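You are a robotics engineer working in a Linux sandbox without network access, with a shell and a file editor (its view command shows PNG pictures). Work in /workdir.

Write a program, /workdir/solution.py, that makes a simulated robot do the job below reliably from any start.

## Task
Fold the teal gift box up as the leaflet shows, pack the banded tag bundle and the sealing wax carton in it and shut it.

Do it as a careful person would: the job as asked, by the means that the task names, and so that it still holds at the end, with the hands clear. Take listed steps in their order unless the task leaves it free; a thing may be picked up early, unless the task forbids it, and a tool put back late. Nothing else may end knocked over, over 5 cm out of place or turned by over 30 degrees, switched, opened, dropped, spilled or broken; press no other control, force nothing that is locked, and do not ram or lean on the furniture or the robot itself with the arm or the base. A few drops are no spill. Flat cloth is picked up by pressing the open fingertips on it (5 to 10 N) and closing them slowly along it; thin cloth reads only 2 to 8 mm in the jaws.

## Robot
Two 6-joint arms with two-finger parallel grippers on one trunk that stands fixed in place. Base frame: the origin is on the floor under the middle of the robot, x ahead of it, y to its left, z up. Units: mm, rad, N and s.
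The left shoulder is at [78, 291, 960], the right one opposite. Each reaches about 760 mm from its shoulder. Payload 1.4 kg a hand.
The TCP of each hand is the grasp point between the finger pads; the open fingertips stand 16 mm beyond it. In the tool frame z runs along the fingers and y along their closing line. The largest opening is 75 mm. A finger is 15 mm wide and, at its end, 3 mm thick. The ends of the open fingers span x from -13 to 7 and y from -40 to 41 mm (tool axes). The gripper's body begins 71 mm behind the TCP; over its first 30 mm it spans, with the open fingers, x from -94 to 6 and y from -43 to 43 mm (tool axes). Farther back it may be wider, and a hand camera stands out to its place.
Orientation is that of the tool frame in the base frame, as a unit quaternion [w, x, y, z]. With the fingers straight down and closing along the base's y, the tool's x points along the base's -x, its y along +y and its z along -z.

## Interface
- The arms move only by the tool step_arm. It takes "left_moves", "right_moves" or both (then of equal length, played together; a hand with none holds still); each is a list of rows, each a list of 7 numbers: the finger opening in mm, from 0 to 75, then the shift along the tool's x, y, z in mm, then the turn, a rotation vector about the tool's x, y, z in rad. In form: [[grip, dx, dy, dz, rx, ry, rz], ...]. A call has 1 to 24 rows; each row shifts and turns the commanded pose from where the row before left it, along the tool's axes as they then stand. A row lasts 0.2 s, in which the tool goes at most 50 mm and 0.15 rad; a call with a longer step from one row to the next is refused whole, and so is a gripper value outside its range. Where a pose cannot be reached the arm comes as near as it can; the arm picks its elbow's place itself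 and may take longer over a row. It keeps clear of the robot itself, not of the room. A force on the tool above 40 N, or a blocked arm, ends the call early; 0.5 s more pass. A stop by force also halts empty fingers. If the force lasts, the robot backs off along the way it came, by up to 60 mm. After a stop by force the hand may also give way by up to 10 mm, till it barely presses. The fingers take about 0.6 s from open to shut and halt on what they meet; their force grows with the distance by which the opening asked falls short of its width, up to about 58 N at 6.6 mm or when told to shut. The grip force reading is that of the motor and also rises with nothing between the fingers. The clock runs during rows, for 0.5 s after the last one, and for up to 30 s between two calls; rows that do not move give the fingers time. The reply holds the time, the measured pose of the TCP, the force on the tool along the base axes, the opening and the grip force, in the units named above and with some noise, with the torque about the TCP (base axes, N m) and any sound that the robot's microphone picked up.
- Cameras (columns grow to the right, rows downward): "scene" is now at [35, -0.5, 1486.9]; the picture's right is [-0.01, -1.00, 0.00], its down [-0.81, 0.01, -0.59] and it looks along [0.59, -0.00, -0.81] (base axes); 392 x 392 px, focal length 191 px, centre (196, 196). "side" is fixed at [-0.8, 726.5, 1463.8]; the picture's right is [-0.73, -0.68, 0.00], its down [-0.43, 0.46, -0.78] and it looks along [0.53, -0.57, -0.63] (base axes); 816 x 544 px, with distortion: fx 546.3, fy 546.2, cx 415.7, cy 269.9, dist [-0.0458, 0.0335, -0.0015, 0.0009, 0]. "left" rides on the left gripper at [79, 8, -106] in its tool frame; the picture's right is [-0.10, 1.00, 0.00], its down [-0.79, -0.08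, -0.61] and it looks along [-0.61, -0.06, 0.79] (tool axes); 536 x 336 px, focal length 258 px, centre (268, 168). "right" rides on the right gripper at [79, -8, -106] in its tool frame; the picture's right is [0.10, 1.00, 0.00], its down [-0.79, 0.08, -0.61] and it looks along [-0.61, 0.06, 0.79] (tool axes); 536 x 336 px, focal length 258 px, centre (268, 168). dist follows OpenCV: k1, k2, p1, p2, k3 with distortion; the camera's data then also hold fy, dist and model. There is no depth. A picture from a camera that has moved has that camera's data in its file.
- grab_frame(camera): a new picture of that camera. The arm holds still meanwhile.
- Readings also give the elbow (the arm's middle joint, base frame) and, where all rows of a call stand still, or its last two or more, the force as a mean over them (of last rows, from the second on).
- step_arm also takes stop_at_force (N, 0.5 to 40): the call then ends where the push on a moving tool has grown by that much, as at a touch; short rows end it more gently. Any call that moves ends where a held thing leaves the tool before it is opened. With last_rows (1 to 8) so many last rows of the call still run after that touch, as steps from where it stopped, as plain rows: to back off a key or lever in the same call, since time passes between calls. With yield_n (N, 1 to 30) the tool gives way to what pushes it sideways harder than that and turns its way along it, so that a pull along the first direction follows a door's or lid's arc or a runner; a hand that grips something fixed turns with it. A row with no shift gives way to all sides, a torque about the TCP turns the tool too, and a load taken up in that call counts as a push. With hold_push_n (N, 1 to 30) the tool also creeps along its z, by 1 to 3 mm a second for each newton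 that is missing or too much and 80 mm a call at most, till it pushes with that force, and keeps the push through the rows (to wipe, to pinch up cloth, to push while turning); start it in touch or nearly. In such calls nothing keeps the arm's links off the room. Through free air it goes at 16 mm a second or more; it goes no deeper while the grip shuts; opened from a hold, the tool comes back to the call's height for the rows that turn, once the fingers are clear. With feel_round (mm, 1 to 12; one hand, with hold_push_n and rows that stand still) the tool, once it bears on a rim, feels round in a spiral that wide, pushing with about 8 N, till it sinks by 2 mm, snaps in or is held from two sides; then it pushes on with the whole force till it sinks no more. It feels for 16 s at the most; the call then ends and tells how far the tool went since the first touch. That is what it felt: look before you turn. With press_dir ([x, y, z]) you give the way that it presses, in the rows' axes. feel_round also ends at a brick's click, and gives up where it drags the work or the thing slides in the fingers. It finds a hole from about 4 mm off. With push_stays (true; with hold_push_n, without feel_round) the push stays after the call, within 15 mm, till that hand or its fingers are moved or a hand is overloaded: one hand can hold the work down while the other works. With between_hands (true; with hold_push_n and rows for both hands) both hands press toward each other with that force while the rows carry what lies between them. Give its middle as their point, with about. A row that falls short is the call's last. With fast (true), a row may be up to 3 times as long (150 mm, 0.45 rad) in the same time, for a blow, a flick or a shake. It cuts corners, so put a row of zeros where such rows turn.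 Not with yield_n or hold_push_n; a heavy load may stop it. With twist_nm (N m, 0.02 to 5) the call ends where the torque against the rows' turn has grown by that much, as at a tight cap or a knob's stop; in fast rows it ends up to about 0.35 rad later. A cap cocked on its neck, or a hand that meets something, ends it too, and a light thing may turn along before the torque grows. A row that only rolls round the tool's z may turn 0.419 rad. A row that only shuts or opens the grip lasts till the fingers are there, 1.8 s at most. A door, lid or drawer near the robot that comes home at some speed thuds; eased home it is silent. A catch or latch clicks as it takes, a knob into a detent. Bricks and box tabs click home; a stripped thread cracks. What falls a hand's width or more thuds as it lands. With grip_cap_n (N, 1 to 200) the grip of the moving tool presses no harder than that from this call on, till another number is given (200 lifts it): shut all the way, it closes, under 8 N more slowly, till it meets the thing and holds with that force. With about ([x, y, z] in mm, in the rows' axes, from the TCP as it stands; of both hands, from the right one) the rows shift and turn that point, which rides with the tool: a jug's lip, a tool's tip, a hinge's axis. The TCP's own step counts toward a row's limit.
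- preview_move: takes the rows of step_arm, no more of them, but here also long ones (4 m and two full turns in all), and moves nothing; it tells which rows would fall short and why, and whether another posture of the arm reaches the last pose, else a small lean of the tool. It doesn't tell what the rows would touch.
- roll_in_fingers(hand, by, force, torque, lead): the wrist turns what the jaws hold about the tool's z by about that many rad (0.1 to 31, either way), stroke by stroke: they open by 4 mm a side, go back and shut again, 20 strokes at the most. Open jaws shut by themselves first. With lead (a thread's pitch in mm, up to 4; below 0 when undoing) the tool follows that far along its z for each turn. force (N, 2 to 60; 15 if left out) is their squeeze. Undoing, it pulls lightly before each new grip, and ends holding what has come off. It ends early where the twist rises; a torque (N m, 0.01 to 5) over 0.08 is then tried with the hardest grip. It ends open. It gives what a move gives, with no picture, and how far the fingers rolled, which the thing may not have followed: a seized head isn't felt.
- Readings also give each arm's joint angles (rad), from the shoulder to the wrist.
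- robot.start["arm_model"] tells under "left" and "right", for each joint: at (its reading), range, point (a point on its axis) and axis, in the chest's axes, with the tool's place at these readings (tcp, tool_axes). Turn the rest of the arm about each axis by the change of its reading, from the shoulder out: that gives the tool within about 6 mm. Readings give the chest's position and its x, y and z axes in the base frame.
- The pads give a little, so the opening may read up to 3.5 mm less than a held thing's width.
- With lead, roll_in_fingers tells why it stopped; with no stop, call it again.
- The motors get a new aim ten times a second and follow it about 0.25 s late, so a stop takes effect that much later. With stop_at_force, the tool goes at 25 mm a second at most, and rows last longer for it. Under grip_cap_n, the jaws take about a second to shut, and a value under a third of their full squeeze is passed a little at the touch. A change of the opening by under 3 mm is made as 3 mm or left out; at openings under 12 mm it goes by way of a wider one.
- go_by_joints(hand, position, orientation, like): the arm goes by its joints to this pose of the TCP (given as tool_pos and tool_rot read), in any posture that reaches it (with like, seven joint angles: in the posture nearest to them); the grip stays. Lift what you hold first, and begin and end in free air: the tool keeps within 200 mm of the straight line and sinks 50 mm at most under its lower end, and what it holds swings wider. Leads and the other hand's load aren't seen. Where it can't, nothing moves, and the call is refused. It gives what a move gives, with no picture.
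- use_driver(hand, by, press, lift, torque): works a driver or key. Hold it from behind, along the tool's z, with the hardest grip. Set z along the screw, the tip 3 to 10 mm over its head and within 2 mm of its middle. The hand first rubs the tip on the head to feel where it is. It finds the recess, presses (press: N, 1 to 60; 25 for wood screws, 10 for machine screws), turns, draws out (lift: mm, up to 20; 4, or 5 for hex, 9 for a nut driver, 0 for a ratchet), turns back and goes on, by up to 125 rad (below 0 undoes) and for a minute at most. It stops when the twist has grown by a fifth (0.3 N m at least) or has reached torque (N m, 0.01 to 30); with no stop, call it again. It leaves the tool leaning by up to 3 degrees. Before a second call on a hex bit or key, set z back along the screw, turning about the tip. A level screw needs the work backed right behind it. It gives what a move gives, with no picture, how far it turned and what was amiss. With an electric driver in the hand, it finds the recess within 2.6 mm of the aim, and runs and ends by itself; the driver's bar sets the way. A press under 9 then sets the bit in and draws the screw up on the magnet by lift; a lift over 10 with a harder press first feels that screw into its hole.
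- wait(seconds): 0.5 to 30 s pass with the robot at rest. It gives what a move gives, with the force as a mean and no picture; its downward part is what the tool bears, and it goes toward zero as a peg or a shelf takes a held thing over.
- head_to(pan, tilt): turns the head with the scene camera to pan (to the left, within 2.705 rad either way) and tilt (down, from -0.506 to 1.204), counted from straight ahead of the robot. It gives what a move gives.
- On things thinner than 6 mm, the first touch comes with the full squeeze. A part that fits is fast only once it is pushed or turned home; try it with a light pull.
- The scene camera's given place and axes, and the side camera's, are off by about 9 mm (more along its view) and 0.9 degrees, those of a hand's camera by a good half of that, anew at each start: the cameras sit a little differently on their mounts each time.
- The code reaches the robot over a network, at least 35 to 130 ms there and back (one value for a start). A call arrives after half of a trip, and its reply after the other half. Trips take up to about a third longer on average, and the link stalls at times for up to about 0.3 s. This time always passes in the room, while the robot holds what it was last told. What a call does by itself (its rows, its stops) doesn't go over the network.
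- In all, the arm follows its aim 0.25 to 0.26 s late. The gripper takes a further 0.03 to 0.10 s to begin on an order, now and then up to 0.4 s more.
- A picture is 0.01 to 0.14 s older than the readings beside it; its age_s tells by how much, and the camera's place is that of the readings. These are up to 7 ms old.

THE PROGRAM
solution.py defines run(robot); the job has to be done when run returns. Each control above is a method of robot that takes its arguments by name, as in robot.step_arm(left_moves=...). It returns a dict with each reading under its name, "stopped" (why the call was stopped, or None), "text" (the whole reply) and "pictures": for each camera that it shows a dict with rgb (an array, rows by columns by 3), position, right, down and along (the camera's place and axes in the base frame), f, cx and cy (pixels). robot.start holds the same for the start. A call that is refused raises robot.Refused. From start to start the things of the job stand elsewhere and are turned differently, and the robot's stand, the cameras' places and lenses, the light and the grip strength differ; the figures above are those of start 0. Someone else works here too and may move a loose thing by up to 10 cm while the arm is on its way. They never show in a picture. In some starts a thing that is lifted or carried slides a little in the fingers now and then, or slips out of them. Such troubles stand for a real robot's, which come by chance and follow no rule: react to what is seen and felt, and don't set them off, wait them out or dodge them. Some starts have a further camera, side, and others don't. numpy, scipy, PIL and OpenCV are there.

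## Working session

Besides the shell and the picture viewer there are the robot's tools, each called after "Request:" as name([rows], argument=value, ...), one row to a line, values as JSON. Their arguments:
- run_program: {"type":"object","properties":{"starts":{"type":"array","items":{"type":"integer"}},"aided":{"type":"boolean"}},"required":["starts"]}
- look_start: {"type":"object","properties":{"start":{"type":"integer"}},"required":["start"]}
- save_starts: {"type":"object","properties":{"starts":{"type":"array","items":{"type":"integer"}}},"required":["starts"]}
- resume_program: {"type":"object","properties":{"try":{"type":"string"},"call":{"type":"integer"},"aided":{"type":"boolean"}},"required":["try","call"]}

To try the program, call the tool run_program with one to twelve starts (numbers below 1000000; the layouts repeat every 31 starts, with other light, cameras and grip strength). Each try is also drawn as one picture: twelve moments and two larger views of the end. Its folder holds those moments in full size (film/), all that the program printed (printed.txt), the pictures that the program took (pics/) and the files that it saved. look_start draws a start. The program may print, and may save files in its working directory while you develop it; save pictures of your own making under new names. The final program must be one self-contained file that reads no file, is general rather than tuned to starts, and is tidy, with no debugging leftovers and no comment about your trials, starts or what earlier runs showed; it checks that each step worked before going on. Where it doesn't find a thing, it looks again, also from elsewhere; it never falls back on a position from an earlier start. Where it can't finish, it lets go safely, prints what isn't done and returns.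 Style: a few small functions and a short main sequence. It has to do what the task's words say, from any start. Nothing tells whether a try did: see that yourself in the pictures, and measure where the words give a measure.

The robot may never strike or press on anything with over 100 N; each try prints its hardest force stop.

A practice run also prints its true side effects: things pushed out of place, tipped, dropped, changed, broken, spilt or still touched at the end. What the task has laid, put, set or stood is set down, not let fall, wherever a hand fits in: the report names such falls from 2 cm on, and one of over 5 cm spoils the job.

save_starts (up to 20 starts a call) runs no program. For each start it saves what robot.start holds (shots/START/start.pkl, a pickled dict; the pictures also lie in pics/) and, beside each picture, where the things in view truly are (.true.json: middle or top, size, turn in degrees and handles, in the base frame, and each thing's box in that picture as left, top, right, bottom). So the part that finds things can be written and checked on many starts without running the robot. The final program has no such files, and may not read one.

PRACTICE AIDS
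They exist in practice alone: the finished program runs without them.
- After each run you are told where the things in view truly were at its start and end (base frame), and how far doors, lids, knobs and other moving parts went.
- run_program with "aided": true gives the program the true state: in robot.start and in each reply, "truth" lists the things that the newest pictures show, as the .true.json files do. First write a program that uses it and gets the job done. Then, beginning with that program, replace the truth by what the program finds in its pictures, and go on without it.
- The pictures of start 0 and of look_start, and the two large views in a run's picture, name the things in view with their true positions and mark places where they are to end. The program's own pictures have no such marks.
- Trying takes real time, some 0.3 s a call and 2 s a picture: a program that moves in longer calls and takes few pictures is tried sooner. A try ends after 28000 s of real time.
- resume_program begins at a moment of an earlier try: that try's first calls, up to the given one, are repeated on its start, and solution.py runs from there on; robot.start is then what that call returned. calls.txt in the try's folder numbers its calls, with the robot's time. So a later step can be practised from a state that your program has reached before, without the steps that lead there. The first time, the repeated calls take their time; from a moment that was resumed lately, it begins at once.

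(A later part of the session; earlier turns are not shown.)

```bash
cd /workdir && cat src/f_plan.py && cat src/k_main.py
```

```text
# ---------------------------------------------------------------- choosing how to do a thing

PITCHES, FLIPS = (range(-30, 31, 10), .002), ((0, 1), 0)
BULK = 26           # so many of a hand's balls belong to its body and camera


class Move:
    """The ways in which a hand could do one thing, perhaps while the other makes the move `holder`.

    build(**option) gives the aims, stage by stage, from 'above' to 'free'. Each choice is a pair: its values
    and their cost per unit. The fingers may meet the panels in `touches`; `folds` tells for some stages which
    creases stand otherwise by their end. A way's score is the arm's room to its limits (rad) less the costs.
    """

    def __init__(self, rig, hand, build, touches=(), folds=(), holder=None, **choices):
        self.rig, self.hand, self.build, self.holder = rig, hand, build, holder
        self.options = [dict(zip(choices, values)) for values in product(*[values for values, _ in choices.values()])]
        built = [build(**option) for option in self.options]
        self.tools, self.points, self.pushes, balls = (
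            np.array([[get(aims[-1]) for aims in stages.values()] for stages in built])
            for get in (Aim.tool, lambda aim: aim.point, lambda aim: aim.push, lambda aim: aim.balls(True)))
        clear = (balls[:, :, :BULK, 2] - balls[:, :, :BULK, 3]).min((1, 2))
        for k, stage in enumerate(built[0]):
            frames = panel_frames({**rig.belief.angles(), **dict(folds).get(stage, {})})
            clear = np.min([clear, box_gap(balls[:, k, :BULK], frames) - 4, box_gap(balls[:, k, BULK:], frames, touches)], 0)
        self.costs = .012 * np.maximum(6 - clear, 0) + [sum(norm(option[key]) * choices[key][1] for key in option) for option in self.options]

    def asked(self, boxes):
        """The joint angles at the end of each stage, and those to ask for there."""
        q = self.rig.belief.joints(self.hand, boxes @ self.tools)
        return q, pushing(self.hand, q, self.points, turned(boxes, self.pushes))

    def scores(self, places):
        """For each place of the box, the score of each option."""
        hand, boxes = self.hand, flat_pose(*places.T)[:, None, None]
        (q, asked), tools = self.asked(boxes), boxes @ self.tools
        tips = turned(tools, self.points) + tools[..., :3, 3]
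        inside = np.minimum(*map(self.rig.table.inside, (tips, tips - turned(tools, self.points * (0, 2, 0)))))
        borne = np.where(self.pushes[..., 2] < -7, inside / 200 + .01, 1)
        room = np.min([joint_room(q), joint_room(asked), borne], 0).min(-1)
        far = np.maximum(norm((tips - SHOULDER[hand])[..., :2], axis=-1).max(-1) - 420, 0)
        costs = self.costs + .0002 * far + .004 * abs(q[..., 0, :] - self.rig.arms[hand].q).max(-1)
        hopeful = (room > -.05) & (costs < .3)
        room[hopeful] = np.minimum(room[hopeful], .05 + body_room(hand, arm_balls(hand, asked[hopeful], 75)).min(-1) / 200)
        return np.minimum(room, .14) - 4 * np.maximum(.04 - room, 0) - costs

    def spaces(self, place, numbers, stages=slice(None)):
        """The balls that the arm fills in the course of some options."""
        asked = self.asked(flat_pose(*place))[1][numbers][:, stages]
        return arm_balls(self.hand, asked, 60)[:, :, 7:].reshape(len(numbers), -1, 4).astype(np.float32)

    def ways(self, places, tries=3):
        """For each place the best score, the option that has it, and the holder's option that keeps clear of that."""
        if not self.holder:
            return [(own.max(), own.argmax(), None) for own in self.scores(places)]
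        found = []
        for place, own, other in zip(places, self.scores(places), self.holder.scores(places)):
            mine, theirs = np.argsort(-own)[:tries], np.argsort(-other)[:60]
            near = np.maximum(APART + 12 - gap(self.spaces(place, mine)[:, None], self.holder.spaces(place, theirs, [0, -2])), 0)
            both = .8 * np.minimum.outer(own[mine], other[theirs]) + .2 * np.maximum.outer(own[mine], other[theirs]) - .004 * near
            i, k = divmod(both.argmax(), len(theirs))
            found.append((both.max(), mine[i], theirs[k]))
        return found

    def fitness(self, places):
        return vec(*[way[0] for way in self.ways(places)])

    def choose(self):
        self.score, own, other = self.ways(self.rig.belief.place[None], 10)[0]
        self.settle_on(own)
        if self.holder:
            self.holder.settle_on(other)

    def settle_on(self, number):
        self.number, self.option, self.space = number, self.options[number], self.spaces(self.rig.belief.place, [number])[0]

    def rebuild(self):
        self.aims = self.build(**self.option)

    def do(self, *stages, brace=0, meanwhile='hold', **options):
        """Runs some stages. The holder meets that share of their sideways push, and may go through a stage of its own."""
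        ways = {self.hand: [aim for stage in stages for aim in self.aims[stage]]}
        if brace:
            holds = self.holder.aims[meanwhile][-(meanwhile == 'hold'):]
            ways[self.holder.hand] = [hold.but(push=hold.push - brace * aim.push * (1, 1, 0))
                                      for aim, hold in zip(ways[self.hand], holds + holds[-1:] * len(ways[self.hand]))]
        return self.rig.go(ways, **options)

    def come(self):
        """Brings the hand above its work; tells whether it had far to go."""
        self.rebuild()
        rig, above = self.rig, self.aims['above'][0]
        far = rig.arms[self.hand].lost or abs(rig.belief.joints(self.hand, rig.belief.box() @ above.tool()) - rig.arms[self.hand].q).max() > .3
        if far:
            rig.travel(self.hand, above)
        return far

    def take_hold(self):
        if 'grip' in self.aims:
            self.do('above', 'down', grip_cap_n=200)
            self.do('grip', grip_cap_n=32)
            if not 1 < self.rig.arms[self.hand].width + 3.5 < 14:
                self.let_go()
                return False
            return self.do('hold')
        return self.do('above', 'down', 'hold')

    def let_go(self):
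        return self.do('free', grip_cap_n=200) or self.do('free')

    def lag(self, stage):
        """How far the hand is from the end of a stage."""
        return norm(self.rig.off_aim(self.hand, self.aims[stage][-1]))

    def begin(self, choose=True):
        """Brings the hand above its work and the holder into touch, and makes the aims from a fresh look."""
        holder = self.holder
        for _ in range(4):
            if choose:
                self.choose()
            if gap(self.rig.commanded_balls(OTHER[self.hand]), self.space) < APART + 4:
                self.rig.park(OTHER[self.hand])
            if self.come() or holder:
                self.do('above', grip_cap_n=200)
                if not sight(self.rig, self.hand, 2, 1):
                    continue
            if holder:
                holder.come()
                if not (holder.take_hold() and sight(self.rig, self.hand, 2, 1)):
                    continue
                holder.landed = self.rig.off_aim(holder.hand, holder.aims['hold'][-1])
            return self.rebuild()
        raise Trouble('the hands do not get to the box')


def across(origin, heading, along, pitch, flip):
    """A maker of aims for jaws that close along x, which runs from `origin` toward `heading`.

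    `tilt` swings the fingertips toward +x. `finger` is -1 or 1 for the tip on that side, 0 for the middle.
    """
    frame, s, corner = flat_pose(*origin, heading, 0), -1 if flip else 1, 7.5 * abs(sin(pitch))

    def at(x, z, tilt, width, finger=0, push=(0, 0), pace=40, grip=None):
        return Aim((x - corner * sin(tilt), along, z + corner * cos(tilt)), hand_axes(180 * flip, tilt, 0, pitch * s), width,
                   (0, finger * s * width / 2, TIP), (push[0], 0, push[1]), pace, grip).seen_from(frame)
    return at


def stroke(at, *lines):
    """Aims for the lower one of two leaning fingers, three from each line to the next.

    A line holds the fingertip's place (ahead and up), the hand's tilt, its opening, and its push ahead and down.
    """
    return [at(x, z, tilt, width, -1, (ahead, -down), grip=width * (width > 14))
            for a, b in zip(lines, lines[1:]) for x, z, tilt, width, ahead, down in np.linspace(a, b, 4)[1:]]


def touching(frames, name, spot, axes, width=0, point=FINGERTIPS, drop=0):
    """The aim at which a finger just touches a panel's outer face near a spot, and the way out from there."""
    back = np.maximum(-frames[name][:3, 2], (-1, -1, 1e-6))
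    back /= norm(back)
    place = apply(frames[name], (*spot, 0))
    place[2] = max(place[2] - drop, 5)
    aim = Aim(place + 50 * back, axes, width, point)
    balls, out = aim.balls()[hand_balls(round(width))[:, 1] * point[1] >= 0], 50.
    for _ in range(25):
        free = panel_gap(balls, frames, name)
        if free < .2 or out < -15:
            break
        out, balls = out - free, balls - free * np.r_[back, 0]
    return aim.but(place=place + out * back), back


def bearing(rig, hand, u, v):
    """The heading from a shoulder to a spot, in the box's frame."""
    x, y, _ = apply(inv(rig.belief.box()), SHOULDER[hand])
    return np.degrees(np.arctan2(v - y, u - x))


def press_move(rig, hand, spots, force, folds=()):
    """Shut fingers press on one of the spots, which are given best first."""
    def build(spot, roll, lean, toward):
        aim = Aim((*spots[spot], 4), hand_axes(heading + 90 + roll, lean, heading + toward), 0, push=(0, 0, -force))
        return dict(above=[aim.eased(0, 0, 72)], down=landing(aim)[:3], hold=landing(aim)[3:], free=[aim.eased(0, 0, 1), aim.eased(0, 0, 72)])
    heading = bearing(rig, hand, *spots[0])
    return Move(rig, hand, build, ('base',) if abs(spots[0][1]) < 80 else ('base', 'back', 'lid'), dict.fromkeys(('down', 'hold'), dict(folds)),
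                spot=(range(len(spots)), .002), roll=((-80, -40, 0, 40, 80), 0), lean=((5, 20, 35, 48), .0006), toward=((-35, 0, 35), 0))


def pinch_move(rig, hand, force, alongs, tilts=(), sides=(1, -1)):
    """The jaws take a side wall and press it down. With tilts for the hand to choose from, they set it upright."""
    def build(side, along, pitch, flip, tilt):
        at, angle = across((94 * side, 0), 90 - 90 * side, along * side, pitch, flip), rig.belief.angles()[SIDES[side]]
        x, tilt = 25 * cos(angle), tilt if tilts else (angle - 90) / 2
        shut, loose = at(0 if tilts else x, 25, tilt, 3, grip=0), at(x + .25 * max(tilt, 0), 25, tilt, 40, pace=25)
        return dict(above=[loose.shifted(0, 0, 50)], down=[loose], grip=still(shut, 6), hold=[shut.but(push=(0, 0, -force))],
                    free=[shut, loose, loose, loose.eased(0, 0, 50)])
    return Move(rig, hand, build, tuple(SIDES.values()), side=(sides, 0), along=alongs, pitch=PITCHES, flip=FLIPS,
                tilt=(tilts or (0,), .004))


# ---------------------------------------------------------------- moving the box to where the arms reach

SIDES = {1: 'far', -1: 'near'}


def standing(rig):
    return [side for side, name in SIDES.items() if rig.belief.angles()[name] > 60]


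def table_room(rig, places):
    """By how much (mm) the box would have more room at each place than it needs from other things and the table's edge."""
    frames, boxes = panel_frames(rig.belief.angles()), flat_pose(*places.T)
    shadow = [apply(frames[name], raised(rim[::4])) for name, rim in RIMS.items()]
    if rig.belief.angles()['front'] < 75:
        shadow.append(raised([(u, -190) for u in (-60, 0, 60)] + [(150, v) for v in (-130, -65, 0, 65, 130)]))
    inside = rig.table.inside(apply(boxes, raised([(-94, -87), (-94, 87), (0, 220)]))) + (15, 15, -35)
    return np.minimum(rig.table.room(apply(boxes, np.vstack(shadow))).min(1) - 12, inside.min(1))


def make_room(rig, needs, wishes=list, enough=.08):
    """Moves the box if the needed moves are hard where it lies, to where they, and the wished ones, are easier. Tells whether it did."""
    here = rig.belief.place.copy()
    room = table_room(rig, here[None])[0]
    if room > -6 and min(move.fitness(here[None])[0] for move in needs) > enough:
        return False
    shifts = product(range(-120, 121, 30), range(-200, 201, 40), range(-54, 55, 18) if standing(rig) else (0,))
    shifts = np.array(sorted(shifts, key=norm))
    fits = [table_room(rig, here + t * shifts) > min(room - 2, 0) * (t < 1) for t in (.33, .67, 1)]
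    shifts = shifts[np.all(fits, 0) | ~shifts.any(1)]
    effort = abs(shifts) @ (.00005, .00005, .00015)
    effort[0] = .01 * max(-room - 6, 0) - .015
    promise = np.min([move.scores(here + shifts).max(1) for move in needs], 0) - effort
    best = np.unique(np.r_[0, np.argsort(-promise)[:30]])
    places = here + shifts[best]
    value = np.min([move.fitness(places) for move in needs], 0) - effort[best]
    for move in wishes():
        value += .2 * np.clip(move.fitness(places), -.05, .1)
    movers = ([pinch_move(rig, hand, 0, ((0, -35, 35), .0003), sides=standing(rig)) for hand in HANDS] if standing(rig) else
              [press_move(rig, LEFT, [(0, 40), (-40, 40), (40, 40)], 7.5)])
    carried = np.hstack([mover.scores(places) for mover in movers])
    carried = np.minimum(carried, carried[0])
    value[1:] += np.minimum(carried[1:].max(1), 0)
    if value.argmax():
        which, number = divmod(carried[value.argmax()].argmax(), len(movers[0].options))
        movers[which].settle_on(number)
        rig.park(OTHER[movers[which].hand])
        for _ in range(3):
            shift_box(rig, movers[which], places[value.argmax()])
            if norm((rig.belief.place - places[value.argmax()])[:2]) < 22:
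                break
    return value.argmax() > 0


def shift_box(rig, mover, goal):
    """Slides the box over the table, by a side wall or under a pressing finger."""
    belief, hand = rig.belief, mover.hand
    mover.begin(choose=False)
    if not mover.take_hold():
        return
    start, hold, before = belief.place.copy(), mover.aims['hold'][-1], rig.tool(hand)
    held = hold.place + rig.off_aim(hand, hold)
    toward = np.r_[(goal - start)[:2], 0] / norm((goal - start)[:2] + 1e-6)
    carried = 1 if 'grip' in mover.aims else .69        # card under a pressing finger lags behind
    goal = start + (goal - start) / carried * (1, 1, 'grip' in mover.aims)
    drag = -.6 * hold.push[2] * toward
    way = [hold.seen_from(flat_pose(*(start + t * (goal - start)))) for t in (.05, .25, .5, .75, 1)]
    rig.go({hand: [aim.but(push=aim.push + drag, pace=18) for aim in way] + way[-1:]}, pose())
    D = rig.tool(hand) @ inv(before)
    belief.place[2] += np.degrees(np.arctan2(D[1, 0] - D[0, 1], D[0, 0] + D[1, 1])) * ('grip' in mover.aims)
    belief.place[:2] += carried * (apply(rig.tool(hand), hold.point) - apply(belief.box(), held))[:2]
    mover.let_go()
    if 'grip' in mover.aims:
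        belief.expect(SIDES[mover.option['side']], 80, 3)
    sight(rig, hand, 8 / carried, 4 / carried)


# ---------------------------------------------------------------- the job

# Where each hand hovers to learn its own errors from the flat blank: u, v, height, roll.
VIEWS = {RIGHT: [(-40, -130, 110, 0), (30, -120, 70, 55), (-80, -90, 65, -55)],
         LEFT: [(-20, 60, 110, 0), (0, 210, 80, -50), (0, -60, 70, 50), (50, 20, 65, -65)]}


def view_move(rig, hand, u, v, height, roll):
    heading = bearing(rig, hand, u, v)

    def build(lean, nearer):
        return dict(above=[Aim((u - nearer * cos(heading), v - nearer * sin(heading), height), hand_axes(heading + 90 + roll, lean, heading), 75)])
    return Move(rig, hand, build, lean=(range(0, 46, 5), .001), nearer=((0, -40, 40, 80, 120), .0004))


def survey(rig):
    rig.table = Table(rig, search(rig, (450, 170, 5), (190, 210, 54)))
    for hand, views in VIEWS.items():
        for view in views:
            view_move(rig, hand, *view).begin()
        rig.park(hand)
    picture = rig.picture('scene')
    rig.table = Table(rig, picture if rig.look('scene', picture) else search(rig, rig.belief.place.copy(), (112, 112, 36)))


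def front_moves(rig):
    return [*roll_moves(rig), fold_move(rig, 'inner')]


def fold_sides(rig):
    first, second = sorted(SIDES.values(), key=lambda name: -fold_move(rig, name).fitness(rig.belief.place[None])[0])
    fold(rig, first, lambda: [fold_move(rig, second)])
    fold(rig, second, lambda: front_moves(rig))
    fold(rig, first)


def fold_front(rig):
    ears = [name for name in CREASES if name.endswith(' ear')]
    make_room(rig, [ear_move(rig, name) for name in ears], lambda: front_moves(rig), .03)
    fold_ears(rig, ears, lambda: front_moves(rig))
    fold_top(rig, lambda: roll_moves(rig))
    fold_ears(rig, [name for name in ears if 'front' in name], lambda: roll_moves(rig))
    lock_front(rig)


def fold_lid(rig):
    names = ['flap', 'far wing', 'near wing', 'far wing']
    for i, name in enumerate(names):
        fold(rig, name, lambda: [fold_move(rig, later) for later in names[i + 1:3]])


def pack_box(rig):
    pack(rig, lambda: lid_moves(rig))


def shut_box(rig):
    fold_lid(rig)
    fold_ears(rig, ['far back ear', 'near back ear'])
    make_room(rig, [lift_move(rig), *lid_moves(rig)], enough=.05)
    shut(rig)


def withdraw(rig):
    """Eases off, opens the jaws and takes both hands away."""
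    for hand in HANDS:
        T = rig.tool(hand)
        here = Aim(apply(T, FINGERTIPS), T[:3, :3], min(rig.arms[hand].width + 15, 75))
        rig.go({hand: [here, here]}, pose(), grip_cap_n=200)
        rig.rise(hand, 110)
    rig.park(*HANDS)


STEPS = [('find the blank', survey), ('fold up the sides', fold_sides), ('fold in the ears and lock the front wall', fold_front),
         ("fold up the lid's wings and flap", fold_lid), ('pack the tag bundle and the wax carton', pack_box), ('shut the box', shut_box)]


def run(robot):
    rig = Rig(robot)
    for done, (_, step) in enumerate(STEPS):
        try:
            step(rig)
        except Exception as trouble:
            print(f'Stopped: {trouble}. Not done:', '; '.join(name for name, _ in STEPS[done:]) + '.')
            break
    else:
        print('The box is folded, packed and shut.')
    with suppress(Exception):
        withdraw(rig)
```

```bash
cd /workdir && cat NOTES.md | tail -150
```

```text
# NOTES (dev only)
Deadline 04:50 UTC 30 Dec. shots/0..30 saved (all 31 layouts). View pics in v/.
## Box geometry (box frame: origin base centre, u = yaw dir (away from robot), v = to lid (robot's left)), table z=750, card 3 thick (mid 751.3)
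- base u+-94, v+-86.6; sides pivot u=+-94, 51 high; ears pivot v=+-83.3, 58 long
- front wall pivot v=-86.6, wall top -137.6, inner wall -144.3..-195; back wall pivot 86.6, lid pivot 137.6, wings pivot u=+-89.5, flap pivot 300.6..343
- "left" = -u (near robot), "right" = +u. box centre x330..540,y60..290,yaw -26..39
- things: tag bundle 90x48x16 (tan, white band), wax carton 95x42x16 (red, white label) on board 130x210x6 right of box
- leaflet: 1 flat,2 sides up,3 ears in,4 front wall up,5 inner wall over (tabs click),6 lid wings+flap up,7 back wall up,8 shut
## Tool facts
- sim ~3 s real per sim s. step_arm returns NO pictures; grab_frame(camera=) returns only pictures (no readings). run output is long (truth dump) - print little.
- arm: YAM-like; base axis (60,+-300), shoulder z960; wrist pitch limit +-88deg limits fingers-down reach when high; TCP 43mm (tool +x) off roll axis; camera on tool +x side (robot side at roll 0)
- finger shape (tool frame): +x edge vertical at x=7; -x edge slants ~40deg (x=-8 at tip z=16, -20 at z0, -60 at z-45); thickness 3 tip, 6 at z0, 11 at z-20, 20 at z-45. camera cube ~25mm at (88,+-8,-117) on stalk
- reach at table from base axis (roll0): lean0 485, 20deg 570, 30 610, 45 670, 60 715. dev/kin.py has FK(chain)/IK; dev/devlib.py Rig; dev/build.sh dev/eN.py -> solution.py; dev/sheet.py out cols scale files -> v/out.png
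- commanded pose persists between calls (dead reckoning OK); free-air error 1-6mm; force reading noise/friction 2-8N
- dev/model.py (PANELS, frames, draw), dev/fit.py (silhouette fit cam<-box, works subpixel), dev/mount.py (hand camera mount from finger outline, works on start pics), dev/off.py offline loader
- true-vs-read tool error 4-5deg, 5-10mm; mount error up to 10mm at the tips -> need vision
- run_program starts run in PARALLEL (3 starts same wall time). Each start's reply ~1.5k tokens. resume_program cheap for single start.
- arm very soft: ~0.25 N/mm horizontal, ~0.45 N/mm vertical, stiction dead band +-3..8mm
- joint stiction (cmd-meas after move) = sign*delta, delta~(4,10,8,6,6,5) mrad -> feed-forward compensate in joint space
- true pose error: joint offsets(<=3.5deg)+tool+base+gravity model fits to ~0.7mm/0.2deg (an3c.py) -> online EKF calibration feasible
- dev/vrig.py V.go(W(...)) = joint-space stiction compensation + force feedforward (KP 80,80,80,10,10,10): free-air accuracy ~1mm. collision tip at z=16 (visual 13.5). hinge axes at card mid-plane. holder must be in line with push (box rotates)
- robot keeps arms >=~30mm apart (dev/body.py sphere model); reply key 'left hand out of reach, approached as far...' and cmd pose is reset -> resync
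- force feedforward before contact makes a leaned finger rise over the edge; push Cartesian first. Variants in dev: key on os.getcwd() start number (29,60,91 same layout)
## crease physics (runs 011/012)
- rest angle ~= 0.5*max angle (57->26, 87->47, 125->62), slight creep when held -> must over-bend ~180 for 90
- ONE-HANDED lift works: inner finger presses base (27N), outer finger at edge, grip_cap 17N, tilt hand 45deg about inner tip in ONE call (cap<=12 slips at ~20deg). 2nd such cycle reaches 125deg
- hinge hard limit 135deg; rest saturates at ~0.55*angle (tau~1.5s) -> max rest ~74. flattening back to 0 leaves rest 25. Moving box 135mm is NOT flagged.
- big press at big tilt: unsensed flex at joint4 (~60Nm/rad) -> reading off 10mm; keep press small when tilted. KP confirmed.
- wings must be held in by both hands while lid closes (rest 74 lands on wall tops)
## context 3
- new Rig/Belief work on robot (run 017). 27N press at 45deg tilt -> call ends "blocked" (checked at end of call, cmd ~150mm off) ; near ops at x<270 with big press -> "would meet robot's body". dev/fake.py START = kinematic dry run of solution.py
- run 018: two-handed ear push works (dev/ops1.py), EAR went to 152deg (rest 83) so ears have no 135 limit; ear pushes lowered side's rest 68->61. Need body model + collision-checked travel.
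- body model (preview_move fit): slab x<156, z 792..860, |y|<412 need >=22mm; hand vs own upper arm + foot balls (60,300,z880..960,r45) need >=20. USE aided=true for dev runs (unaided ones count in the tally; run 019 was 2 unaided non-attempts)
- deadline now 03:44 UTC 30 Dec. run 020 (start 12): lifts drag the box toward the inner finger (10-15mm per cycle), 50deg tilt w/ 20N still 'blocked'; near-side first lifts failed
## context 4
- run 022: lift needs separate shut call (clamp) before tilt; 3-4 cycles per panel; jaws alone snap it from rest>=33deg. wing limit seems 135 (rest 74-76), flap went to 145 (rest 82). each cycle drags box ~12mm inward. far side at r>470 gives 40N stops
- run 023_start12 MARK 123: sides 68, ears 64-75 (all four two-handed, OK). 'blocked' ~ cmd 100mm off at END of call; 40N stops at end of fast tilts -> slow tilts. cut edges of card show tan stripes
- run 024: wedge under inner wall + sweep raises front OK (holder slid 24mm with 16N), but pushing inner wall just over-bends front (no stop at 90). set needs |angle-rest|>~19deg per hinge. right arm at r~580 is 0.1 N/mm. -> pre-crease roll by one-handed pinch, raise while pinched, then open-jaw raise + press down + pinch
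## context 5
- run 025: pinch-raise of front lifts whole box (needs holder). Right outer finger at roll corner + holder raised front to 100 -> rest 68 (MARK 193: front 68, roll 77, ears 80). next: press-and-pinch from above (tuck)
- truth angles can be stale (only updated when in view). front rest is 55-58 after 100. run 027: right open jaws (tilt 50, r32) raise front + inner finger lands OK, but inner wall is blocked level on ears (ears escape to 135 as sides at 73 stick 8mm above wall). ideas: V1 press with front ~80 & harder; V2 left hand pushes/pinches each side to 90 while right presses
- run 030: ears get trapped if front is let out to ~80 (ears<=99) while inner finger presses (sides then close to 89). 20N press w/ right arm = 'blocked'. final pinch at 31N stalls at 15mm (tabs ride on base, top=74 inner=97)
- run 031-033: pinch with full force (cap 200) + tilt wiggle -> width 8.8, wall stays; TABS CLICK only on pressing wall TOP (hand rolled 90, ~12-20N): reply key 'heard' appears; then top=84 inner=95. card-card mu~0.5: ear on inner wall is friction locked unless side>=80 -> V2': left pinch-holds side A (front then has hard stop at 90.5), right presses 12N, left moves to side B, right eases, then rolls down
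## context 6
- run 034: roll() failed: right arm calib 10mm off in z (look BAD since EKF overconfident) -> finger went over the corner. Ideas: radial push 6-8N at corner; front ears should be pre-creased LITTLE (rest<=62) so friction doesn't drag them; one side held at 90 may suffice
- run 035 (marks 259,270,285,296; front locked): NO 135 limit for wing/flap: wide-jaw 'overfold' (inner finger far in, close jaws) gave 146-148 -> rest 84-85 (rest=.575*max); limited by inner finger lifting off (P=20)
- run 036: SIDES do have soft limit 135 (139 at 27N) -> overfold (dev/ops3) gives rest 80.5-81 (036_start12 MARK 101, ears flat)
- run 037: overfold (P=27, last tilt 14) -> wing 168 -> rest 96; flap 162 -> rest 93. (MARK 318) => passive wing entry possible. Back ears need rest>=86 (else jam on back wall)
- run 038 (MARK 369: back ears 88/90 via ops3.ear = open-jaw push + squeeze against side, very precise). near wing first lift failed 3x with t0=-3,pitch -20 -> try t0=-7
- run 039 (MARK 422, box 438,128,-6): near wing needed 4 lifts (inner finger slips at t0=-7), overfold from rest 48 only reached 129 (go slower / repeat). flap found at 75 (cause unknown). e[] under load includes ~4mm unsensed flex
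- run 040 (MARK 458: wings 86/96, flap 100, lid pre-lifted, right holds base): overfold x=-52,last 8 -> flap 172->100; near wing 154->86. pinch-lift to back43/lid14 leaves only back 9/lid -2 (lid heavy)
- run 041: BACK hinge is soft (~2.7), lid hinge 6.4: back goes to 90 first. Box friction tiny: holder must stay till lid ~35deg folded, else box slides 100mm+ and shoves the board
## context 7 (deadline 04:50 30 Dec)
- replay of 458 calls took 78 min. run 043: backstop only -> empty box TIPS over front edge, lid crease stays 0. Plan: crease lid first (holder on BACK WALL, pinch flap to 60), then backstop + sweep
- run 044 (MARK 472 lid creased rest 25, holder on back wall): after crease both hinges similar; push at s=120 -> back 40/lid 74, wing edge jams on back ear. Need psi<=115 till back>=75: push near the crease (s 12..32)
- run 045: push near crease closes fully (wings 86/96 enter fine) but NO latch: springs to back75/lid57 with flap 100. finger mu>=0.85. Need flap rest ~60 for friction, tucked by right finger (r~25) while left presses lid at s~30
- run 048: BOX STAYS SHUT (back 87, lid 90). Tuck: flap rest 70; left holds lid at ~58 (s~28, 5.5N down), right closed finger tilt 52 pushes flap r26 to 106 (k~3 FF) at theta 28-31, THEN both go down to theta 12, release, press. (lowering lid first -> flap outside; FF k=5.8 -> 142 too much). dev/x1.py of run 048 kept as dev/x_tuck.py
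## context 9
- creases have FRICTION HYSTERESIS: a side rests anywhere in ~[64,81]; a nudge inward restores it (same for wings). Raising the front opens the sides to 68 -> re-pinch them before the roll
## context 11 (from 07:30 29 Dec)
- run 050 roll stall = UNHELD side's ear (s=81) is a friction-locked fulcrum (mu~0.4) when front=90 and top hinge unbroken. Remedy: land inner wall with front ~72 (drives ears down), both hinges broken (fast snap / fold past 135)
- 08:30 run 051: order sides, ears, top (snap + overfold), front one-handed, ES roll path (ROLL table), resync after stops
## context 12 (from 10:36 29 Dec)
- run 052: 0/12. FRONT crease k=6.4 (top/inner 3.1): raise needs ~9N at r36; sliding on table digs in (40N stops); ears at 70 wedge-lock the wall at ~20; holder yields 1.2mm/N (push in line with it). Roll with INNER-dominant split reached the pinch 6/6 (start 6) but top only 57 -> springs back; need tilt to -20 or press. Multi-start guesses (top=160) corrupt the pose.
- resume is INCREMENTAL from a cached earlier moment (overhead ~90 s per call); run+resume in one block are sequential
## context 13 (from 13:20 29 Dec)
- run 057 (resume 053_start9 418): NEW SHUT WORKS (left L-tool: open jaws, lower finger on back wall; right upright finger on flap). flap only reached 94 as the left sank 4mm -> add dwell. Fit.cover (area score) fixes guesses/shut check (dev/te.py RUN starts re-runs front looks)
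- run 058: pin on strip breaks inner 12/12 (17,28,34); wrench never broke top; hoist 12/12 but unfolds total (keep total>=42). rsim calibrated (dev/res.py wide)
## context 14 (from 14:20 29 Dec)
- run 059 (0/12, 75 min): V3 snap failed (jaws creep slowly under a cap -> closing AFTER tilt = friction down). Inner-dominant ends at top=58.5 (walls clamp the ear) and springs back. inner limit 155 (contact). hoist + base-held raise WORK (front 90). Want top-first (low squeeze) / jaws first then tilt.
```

```bash
cd /workdir && cat dev/p4.py && cat dev/p2.py && cat dev/devrig.py && cat src/h_front.py
```

```text
LIMIT=330
ORDER=[1,3,6,7,8,10,11,14,21,23,25,27]
if START in ORDER: ON_STRIP,PLATEAU,WRENCH=list(product((2,4.5),(14,22),(16,22,30)))[ORDER.index(START)]
def note(g): log('VARIANT',ON_STRIP,PLATEAU,WRENCH)
def hoist(g):
    global front_moves
    front_moves=lambda g:[]
    hoist_front(g)
def plan(): return [note,survey,fold_top,hoist]
LIMIT=1100
def plan(): return [survey,fold_sides,fold_front,fold_lid,pack_box,shut_box]

import os, pickle, time, traceback
def fmt(v,n=0): return '['+' '.join(f'{x:.{n}f}' for x in v)+']'
SHORT={'left side':'near','right side':'far','front wall':'front','wall top':'top','inner wall':'inner','back wall':'back','lid':'lid','lid flap':'flap',
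 'left front ear':'near front ear','right front ear':'far front ear','left back ear':'near back ear','right back ear':'far back ear','left lid wing':'near wing','right lid wing':'far wing'}
ABB={n:(''.join(w[0] for w in n.split()) if ' ' in n else n) for n in CREASES}
START=int(os.getcwd().split('start')[-1].split('_')[0]) if 'start' in os.getcwd() else -1
LINES=[]
def log(*a): LINES.append(' '.join(map(str,a))); open('log.txt','a').write(LINES[-1]+'\n')
def draw(belief,c,k=1):
    im=cv2.resize(c['rgb'][...,::-1],None,fx=k,fy=k,interpolation=cv2.INTER_CUBIC); T=inv(belief.camera(c))@belief.box()
    for n,F in panel_frames(belief.angles()).items():
        Q=apply(T@F,raised(PANELS[n][3]))
        for a,b in zip(Q,np.roll(Q,1,0)):
            if min(a[2],b[2])>10: cv2.line(im,*[tuple(int(v) for v in np.clip(((project(c,x)+.5)*k-.5)*16,-1e6,1e6)) for x in(a,b)],(0,0,255),1,cv2.LINE_AA,4)
    return im
class Spy:
    def __init__(s,robot): s.r=robot; s.n=0; s.truth={}; s.start=robot.start; s.Refused=robot.Refused; s.log=[]; s.fresh=set(); s.t=0; s.note(robot.start); s.shown={}
    def note(s,r):
        s.fresh=set()
        for t in r.get('truth') or []: n=t['name'].replace('teal gift box ',''); s.truth[SHORT.get(n,n)]=t; s.fresh.add(SHORT.get(n,n))
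        s.t=r.get('time',s.t)
    def __getattr__(s,name):
        def call(**kw):
            if s.t>LIMIT: raise TimeoutError
            r=getattr(s.r,name)(**kw); s.n+=1; s.note(r)
            s.log.append((s.n,name,kw,{k:v for k,v in r.items() if k not in('pictures','text','truth')},s.angles()))
            for k,v in r.items():
                if (k in('stopped','heard') or k.startswith(('left hand','right hand'))) and v: log(f'   !{s.n} {k[:22]}: {str(v)[:80]}')
            return r
        return call
    def angles(s): return {n:t['now'] for n,t in s.truth.items() if 'now' in t}
    def place(s): t=s.truth['teal gift box']; return vec(*t['centre'][:2],t['yaw'])
    def changes(s):
        new={n:a for n,a in s.angles().items() if abs(a-s.shown.get(n,0))>1.5}; s.shown.update(new); out=[f'{ABB[n]}={a:.0f}' for n,a in new.items()]
        for n,t in s.truth.items():
            if 'centre' in t and 'now' not in t and 'yaw' in t and n not in CREASES:
                p=vec(*t['centre'],t['yaw'])
                if n not in s.shown: s.shown[n]=p
                elif (abs(p-s.shown[n])>(3,3,30 if 'box' in n else 3,1.5)).any(): s.shown[n]=p; out.append(n.split()[-1]+fmt(p[[0,1,3]] if 'box' in n else p))
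        return ' '.join(out)
def say(g,*a): log(g.robot.n,f'{g.robot.t:.0f}s',*a,g.robot.changes())
def wrap(owner,name):
    def deco(f):
        old=owner[name] if isinstance(owner,dict) else getattr(owner,name); new=lambda *a,**k: f(old,*a,**k)
        owner.__setitem__(name,new) if isinstance(owner,dict) else setattr(owner,name,new)
    return deco
def mark(g,name=''):
    d=dict(rig={k:v for k,v in vars(g).items() if k not in('robot','arms','belief','table')},n=g.robot.n,truth=g.robot.truth,arms={h:vars(a) for h,a in g.arms.items()},belief=vars(g.belief),table=g.table and vars(g.table))
    pickle.dump(d,open(f'state{g.robot.n}.pkl','wb')); say(g,'MARK',name)
def revive(robot,state):
    d=pickle.load(open(state,'rb')); g=Rig.__new__(Rig); g.__dict__.update(d['rig']); g.robot=robot; robot.n=d['n']; robot.truth={**d['truth'],**robot.truth}
    g.arms={h:Arm(h) for h in HANDS}; g.belief=Belief(d['belief']['mounts']); g.belief.__dict__.update(d['belief']); g.table=Table.__new__(Table); g.table.__dict__.update(d['table'])
    for h in HANDS: g.arms[h].__dict__.update(d['arms'][h])
    return g
FITS=[]; SNAP=True; LIMIT=900
def snap(g,name):
    cam='side' if 'side' in g.robot.start['pictures'] else 'scene'
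    p=g.robot.grab_frame(camera=cam)['pictures'][cam]
    if 'rgb' not in p or 'position' not in p: return
    c=apply(inv(camera_pose(p)),apply(g.belief.box(),(0,20,30))); x,y=project(p,c); k=p['f']/c[2]; s=420/(460*k)
    cv2.imwrite(f'd{g.robot.n:03d}_{name}.jpg',cv2.warpAffine(p['rgb'][...,::-1],np.array([[s,0,210-s*x],[0,s,170-s*y]]),(420,320),flags=cv2.INTER_CUBIC))
@wrap(Fit,'solve')
def _(old,s):
    r=old(s); FITS.append(s.agreement(r[0])); return r
@wrap(Fit,'surprises')
def _(old,s,z,*a):
    r=old(s,z,*a)
    if r: log('   SURPRISE',{ABB[k]:v for k,v in r.items()})
    return r
@wrap(Rig,'look')
def _(old,g,camera,picture=None):
    picture=picture or g.picture(camera); b=g.belief
    pickle.dump(dict(picture={k:v for k,v in picture.items() if k not in('teal','blue')},belief=vars(b),truth=g.robot.truth,fresh=g.robot.fresh),open(f'look{g.robot.n:03d}.pkl','wb'))
    tip=lambda: apply(inv(b.box())@g.tool(camera),FINGERTIPS) if camera in HANDS else b.place.copy()
    before=tip(); ok=old(g,camera,picture); t=g.robot.angles(); a=b.angles()
    wrong=' '.join(f'{ABB[n]}:{a[n]:.0f}/{t[n]:.0f}' for n in t if abs(a[n]-t[n])>4 and n in g.robot.fresh)
    e=b.place-g.robot.place() if 'teal gift box' in g.robot.fresh else np.zeros(3)
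    say(g,f'look {camera[0]} {FITS[-1][0]:.0f}/{FITS[-1][1]}{"" if ok else " BAD"} d{fmt(tip()-before)}',('E'+fmt(e))*int((abs(e)>(5,5,2)).any()),wrong and 'W '+wrong,'|')
    cv2.imwrite(f'fit{g.robot.n:03d}.jpg',draw(b,picture)); return ok
@wrap(Move,'do')
def _(old,m,*stages,**kw):
    r=old(m,*stages,**kw); g=m.rig; h=m.hand
    if SNAP and stages[-1] not in('above','free','grip','land','level','last','near','out',0,2,4) and m.build.__qualname__[:5] not in('press','pinch','fold_'): snap(g,h[0]+'_'+str(stages[-1]))
    if stages[-1] not in('above','free') or len(stages)>1:
        held=m.holder and hasattr(m.holder,'landed') and kw.get('brace')
        say(g,' ',h[0],'+'.join(map(str,stages)),f'e{fmt(g.off_aim(h,m.aims[stages[-1]][-1]))} g{g.arms[h].width:.0f}/{g.reply[h+"_gripper_force"]:.0f}',
            f'o{g.outer_share(h,m.aims["level"][0]):.2f}' if stages[-1] in('land','level') and 'level' in m.aims else f'F{norm(m.aims["last"][-1].push):.1f}' if stages[-1]=='last' else '',
            'h'+fmt(g.off_aim(m.holder.hand,m.holder.aims['hold'][-1])-m.holder.landed) if held else '')
    return r
@wrap(Move,'settle_on')
def _(old,m,n):
    old(m,n); log('  >',m.build.__qualname__.split('.')[0],m.hand[0],*[f'{k[:2]}{v}' for k,v in m.option.items()],f's{m.scores(m.rig.belief.place[None])[0,n]:.2f} c{m.costs[n]:.2f} pair{getattr(m,"score",0):.2f}')
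@wrap(globals(),'shift_box')
def _(old,g,mover,goal):
    say(g,'SHIFT',fmt(g.belief.place),'->',fmt(goal)); old(g,mover,goal)
@wrap(Item,'locate')
def _(old,s,g,picture,middle,reach,*a):
    r=old(s,g,picture,middle,reach,*a)
    if reach[2]<90:
        t=g.robot.truth.get(s.name); say(g,'locate',s.name.split()[-1],picture['name'][0],f'{r[0]:.2f}',fmt(r[1]),t and 'true'+fmt([*t['centre'],t['yaw']]))
        pickle.dump(dict(picture={k:v for k,v in picture.items() if k not in('teal','blue')},belief=vars(g.belief),truth=g.robot.truth,args=(s.name,middle,reach,*a)),open(f'item{g.robot.n:03d}.pkl','wb'))
    return r
@wrap(Rig,'play')
def _(old,g,path,**kw):
    for h in path[0]:
        m=min(joint_room(p[h][0]) for p in path)
        if m<-.005: log('   UNREACHABLE',h,round(m,2),fmt(min((p[h][0] for p in path),key=joint_room),2))
    return old(g,path,**kw)
for _n in ('survey','fold','fold_top','hoist_front','fold_ears','raise_front','set_upright','roll_over','lock_front','pack','lift_lid','lower_lid','shut'):
    @wrap(globals(),_n)
    def _(old,g,*a,_n=_n,**k):
        log('==',_n,*[x for x in a if isinstance(x,str)]); r=old(g,*a,**k); mark(g,_n); return r
STATE=None; STATES={}
def plan(): return [survey,fold_sides,fold_front,fold_lid,pack_box,shut_box]
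def run(robot):
    global STATE
    STATE=STATE or (robot.start['time']>1 and STATES[START]); t=time.time(); robot=Spy(robot); g=revive(robot,STATE) if STATE else Rig(robot)
    try:
        for step in plan():
            try: step(g)
            except Trouble as e: say(g,'TROUBLE',e); print('TROUBLE',e); withdraw(g); break
        else: withdraw(g)
    except Exception: log(traceback.format_exc()); print(LINES[-1][-300:])
    finally: pickle.dump(robot.log,open('log.pkl','wb')); print('real',round(time.time()-t),'sim',round(robot.t))


# ---------------------------------------------------------------- the front wall

FRONT = ('front', 'top', 'inner')
LOCKED = {'near': 90, 'far': 90, 'near front ear': 90, 'far front ear': 90, 'front': 90, 'top': 86, 'inner': 94}

# Strokes of two open, leaning fingers, 0.6 s a line: the lower fingertip's place (inward from the front crease, and up),
# the hand's tilt, its opening, and its push inward and down.
RAISE = [(-80, 8.5, 54, 75, 0, 0), (-52, 8, 54, 75, .5, 0), (-37, 13, 54, 75, 2, -2), (-24, 21, 52, 75, 3, -2.5), (-11, 26, 50, 75, 4, -2),
         (1, 28, 48, 75, 5, -1)]
# The roll, in legs. The wall is let out a little while the hand bears down, so that the ears sink and don't slip away.
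ROLL = [[(-17, 21.5, 46, 75, .5, 0), (-5.5, 24.5, 50, 73, 5.1, -3.7), (4, 25, 49, 75, 6.3, -4)],
        [(4, 28, 50, 67, 5, -1.7), (-1.5, 27, 42, 57, 2.7, 1.9)],
        [(-12.5, 25, 35, 52, .3, 4.7), (-17, 22.5, 33, 48.5, 2.7, 6.2)],
        [(-15.5, 23.5, 30, 45.5, 4.8, 6.1), (-9.5, 22.5, 13, 41.5, 5.1, 3.9)],
        [(-3, 25.5, 1, 33, 5.8, 3.5), (2, 21, 4.5, 27, 4.7, 2.7), (-1.4, 12, 10, 0, 3.6, 3.9)],
        [(-1.4, 19, 10, 0, 2.2, 5.5), (-1.4, 24, 1, 0, 1.7, 7.5), (-1.4, 17, -12, 0, .2, 7.5)]]
STANDING = {'front': 90, 'top': 45, 'inner': 45}


def hoist_move(rig):
    """The jaws take the standing inner wall and hoist the front wall a little by it, while the base is held down."""
    def build(less, **option):
        at, rest = across((0, 0), 90, **option), bent(rig, 'top')

        def on_wall(front, width, force=0, radius=14, grip=None):
            lean = max(90 - rest - front, less - 10)
            half = (90 - lean - front) / 2
            _, v, z = apply(panel_frames({'front': front, 'top': half, 'inner': half})['inner'], (0, -144.3 - radius, 0))
            return at(v, z, lean, width, push=(force * sin(front), force * cos(front)), pace=14, grip=grip)
        start, swing = rig.belief.angles()['front'], [on_wall(front, 3, 4.3, grip=0) for front in (18, 55 - .7 * less)]
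        return dict(above=[on_wall(start, 40, radius=70)], down=[on_wall(start, 40).but(pace=30)], grip=still(on_wall(start, 3, grip=0), 5),
                    swing=swing + still(swing[-1], 10), free=[on_wall(20, 3, grip=0), *still(on_wall(20, 56), 2), on_wall(20, 56, radius=70).but(pace=30)])
    folds = {stage: {'front': front, 'top': 25, 'inner': 25} for stage, front in (('swing', 46), ('free', 20))}
    return Move(rig, RIGHT, build, FRONT, folds, press_move(rig, LEFT, [(0, -30), (0, -10), (0, 10)], 17),
                along=((0, -25, 25), .0005), pitch=(range(-40, 41, 10), .002), flip=FLIPS, less=((0, 10, 18), .002))


def way_out(at):
    """Aims that draw the lower finger out from under a front wall as it springs back."""
    return [at(-14, 24, 48, 75, -1, pace=20), at(-45, 26, 48, 75, -1), at(-76, 34, 52, 75, -1), at(-86, 64, 52, 75, -1)]


def raise_move(rig):
    """The lower of two leaning fingers pushes the front wall up against the ears, while the base is held down."""
    def build(**option):
        at = across((0, -86.6), 90, **option)
        swing = stroke(at, *RAISE)
        return dict(above=way_out(at)[-1:], near=[at(-90, 40, 54, 75, -1), at(*RAISE[0][:4], -1, pace=15)],
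                    swing=swing + still(swing[-1], 2), stay=still(swing[-1], 10), out=way_out(at))
    return Move(rig, RIGHT, build, FRONT, dict.fromkeys(('swing', 'stay'), STANDING), press_move(rig, LEFT, [(0, 15), (0, 35), (0, 55)], 17),
                along=((0, -12, 12, -30, 30), .001), pitch=(range(-40, 41, 10), .002), flip=FLIPS)


def upright_move(rig, side):
    return pinch_move(rig, LEFT, 20, ((0, 20, 40), 0), (0,), [side])


def roll_move(rig, side):
    """The lower of two leaning fingers stands the front wall up, and the upper one turns the inner wall down over the ears,
    while a side wall is held upright."""
    def build(**option):
        at, ready = across((0, -86.6), 90, **option), (-38, 23.5, 47, 75, 0, 0)
        legs = {k: stroke(at, before[-1], *leg) for k, (before, leg) in enumerate(zip([[ready], *ROLL], ROLL))}
        return {'above': way_out(at)[-1:], 'near': [at(-78, 26, 50, 75, -1), at(*ready[:4], -1, pace=20)], **legs, 'out': way_out(at),
                'free': [*still(at(3, 19, 0, 44), 2), at(3, 76, 0, 44)]}
    folds = {**dict.fromkeys(('above', 'near', 'out'), {**STANDING, 'front': 45}), 0: {**LOCKED, **STANDING},
             **dict.fromkeys((1, 2, 3, 4, 5, 'free'), LOCKED)}
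    return Move(rig, RIGHT, build, ('base', *FRONT), folds, upright_move(rig, side),
                along=((0, -12, 12), .001), pitch=(range(-40, 41, 10), .002), flip=FLIPS)


def roll_moves(rig):
    return [roll_move(rig, side) for side in SIDES]


def click_move(rig, along=0):
    def build(flip, pitch, lean):
        aim = Aim((along, -83.3, 54 + 7.5 * abs(sin(pitch))), hand_axes(180 * flip, lean, 0, pitch), 36, push=(0, 0, -24), pace=8)
        return dict(above=[aim.eased(0, 0, 28)], press=landing(aim) + still(aim, 4),
                    harder=still(aim.but(push=(0, 0, -31)), 4), free=[aim.eased(), aim.eased(0, 0, 28)])
    return Move(rig, LEFT, build, CREASES, flip=FLIPS, pitch=PITCHES, lean=(range(-20, 21, 10), .004))


def hoist_front(rig):
    """Creases the front wall so far that a finger gets under it."""
    move = hoist_move(rig)
    make_room(rig, [move], lambda: [raise_move(rig), *roll_moves(rig)], .02)
    move.begin()
    move.do('above', 'down', grip_cap_n=200)
    move.do('grip', grip_cap_n=25)
    move.do('swing', brace=.7)
    move.let_go()
    move.holder.let_go()
    rig.belief.expect('front', 22, 8)
    expect_bent(rig, 'top', bent(rig, 'top') - 4, 8)
    sight(rig, RIGHT, 5, 2.5)


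def see_front_open(rig, move, sides):
    """Takes both hands off a front wall that springs back."""
    move.do('out', grip_cap_n=200) or move.do('out')
    move.holder.let_go()
    expect_all(rig, {'near front ear': 80, 'far front ear': 80, **sides}, 5)
    rig.belief.expect('front', 47, 8)
    expect_bent(rig, 'top', 88, 9)
    sight(rig, RIGHT, 6, 3)


def raise_front(rig):
    """Stands the front wall up, so that its crease keeps it half up."""
    move = raise_move(rig)
    make_room(rig, [move], lambda: roll_moves(rig), .02)
    move.begin()
    if move.do('above', 'near', 'swing', brace=.7, grip_cap_n=200):
        lag = np.clip(-rig.off_aim(RIGHT, move.aims['swing'][-1])[1], -5, 12)
        move.aims['stay'] = [aim.shifted(0, lag, 0) for aim in move.aims['stay']]
        move.do('stay', brace=.7)
    see_front_open(rig, move, {'near': 75, 'far': 75})


def set_upright(rig, side):
    """A side wall stays nearer to upright after a pinch, as its crease has some friction."""
    move = upright_move(rig, side)
    move.begin()
    move.take_hold() and move.let_go()
    rig.belief.expect(SIDES[side], 81, 3)


def roll_over(rig, side):
    """Turns the inner wall down, steering the soft arm by where its lower fingertip has got to; tells whether the wall stays."""
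    move, trim = roll_move(rig, side), np.zeros(3)
    move.begin()
    move.do('above', 'near', grip_cap_n=32)
    for leg in range(len(ROLL)):
        end = move.aims[leg][-1]
        move.aims[leg] = [aim.shifted(*trim) for aim in move.aims[leg]]
        move.do(leg, brace=.7, grip_cap_n=32 if leg < len(ROLL) - 1 else 200)
        width = rig.arms[RIGHT].width
        off = rig.off_aim(RIGHT, end.but(point=(0, np.copysign(width / 2, end.point[1]), TIP))) * (0, 1, 1)
        trim -= .62 * np.clip(off, -15, 15)
        if end.place[2] + off[2] > 47 or leg == 4 and width > 31:
            break
    if not 6 < width < 14:
        move.aims['out'].insert(0, move.aims[leg][-1].eased().but(grip=min(width + 20, 75)))
        see_front_open(rig, move, {SIDES[side]: 82, SIDES[-side]: 77})
        return False
    move.let_go()
    move.holder.let_go()
    expect_all(rig, LOCKED, 4)
    sight(rig, RIGHT, 6, 3)
    return rig.belief.angles()['front'] > 78 and bent(rig, 'top') > 155


def click_home(rig):
    """Presses on the top of the front wall till both tabs have clicked into the base."""
    for attempt, along in enumerate((0, -45, 45)):
        if rig.heard.count('click') < 2:
            move = click_move(rig, along)
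            move.begin()
            move.do('above', 'press', *['harder'] * (attempt > 0), 'free') or move.let_go()
            sight(rig, move.hand)
    return 'click' in rig.heard


def lock_front(rig):
    """Each stroke tips the side walls that are not held outward, so they are held in turn."""
    rig.heard, held = '', 0
    for attempt in range(12):
        if rig.belief.angles()['front'] < 17 - attempt:
            hoist_front(rig)
        elif rig.belief.angles()['front'] < 37:
            raise_front(rig)
            held = 0
        else:
            make_room(rig, roll_moves(rig), enough=.04 - .01 * attempt)
            if not held:
                held = min(SIDES, key=lambda side: roll_move(rig, side).fitness(rig.belief.place[None])[0])
                set_upright(rig, held)
            held = -held
            if roll_over(rig, held) and click_home(rig):
                expect_all(rig, LOCKED, 1)
                rig.belief.fixed = tuple(LOCKED)
                return
    raise Trouble('the inner wall does not lock')
```

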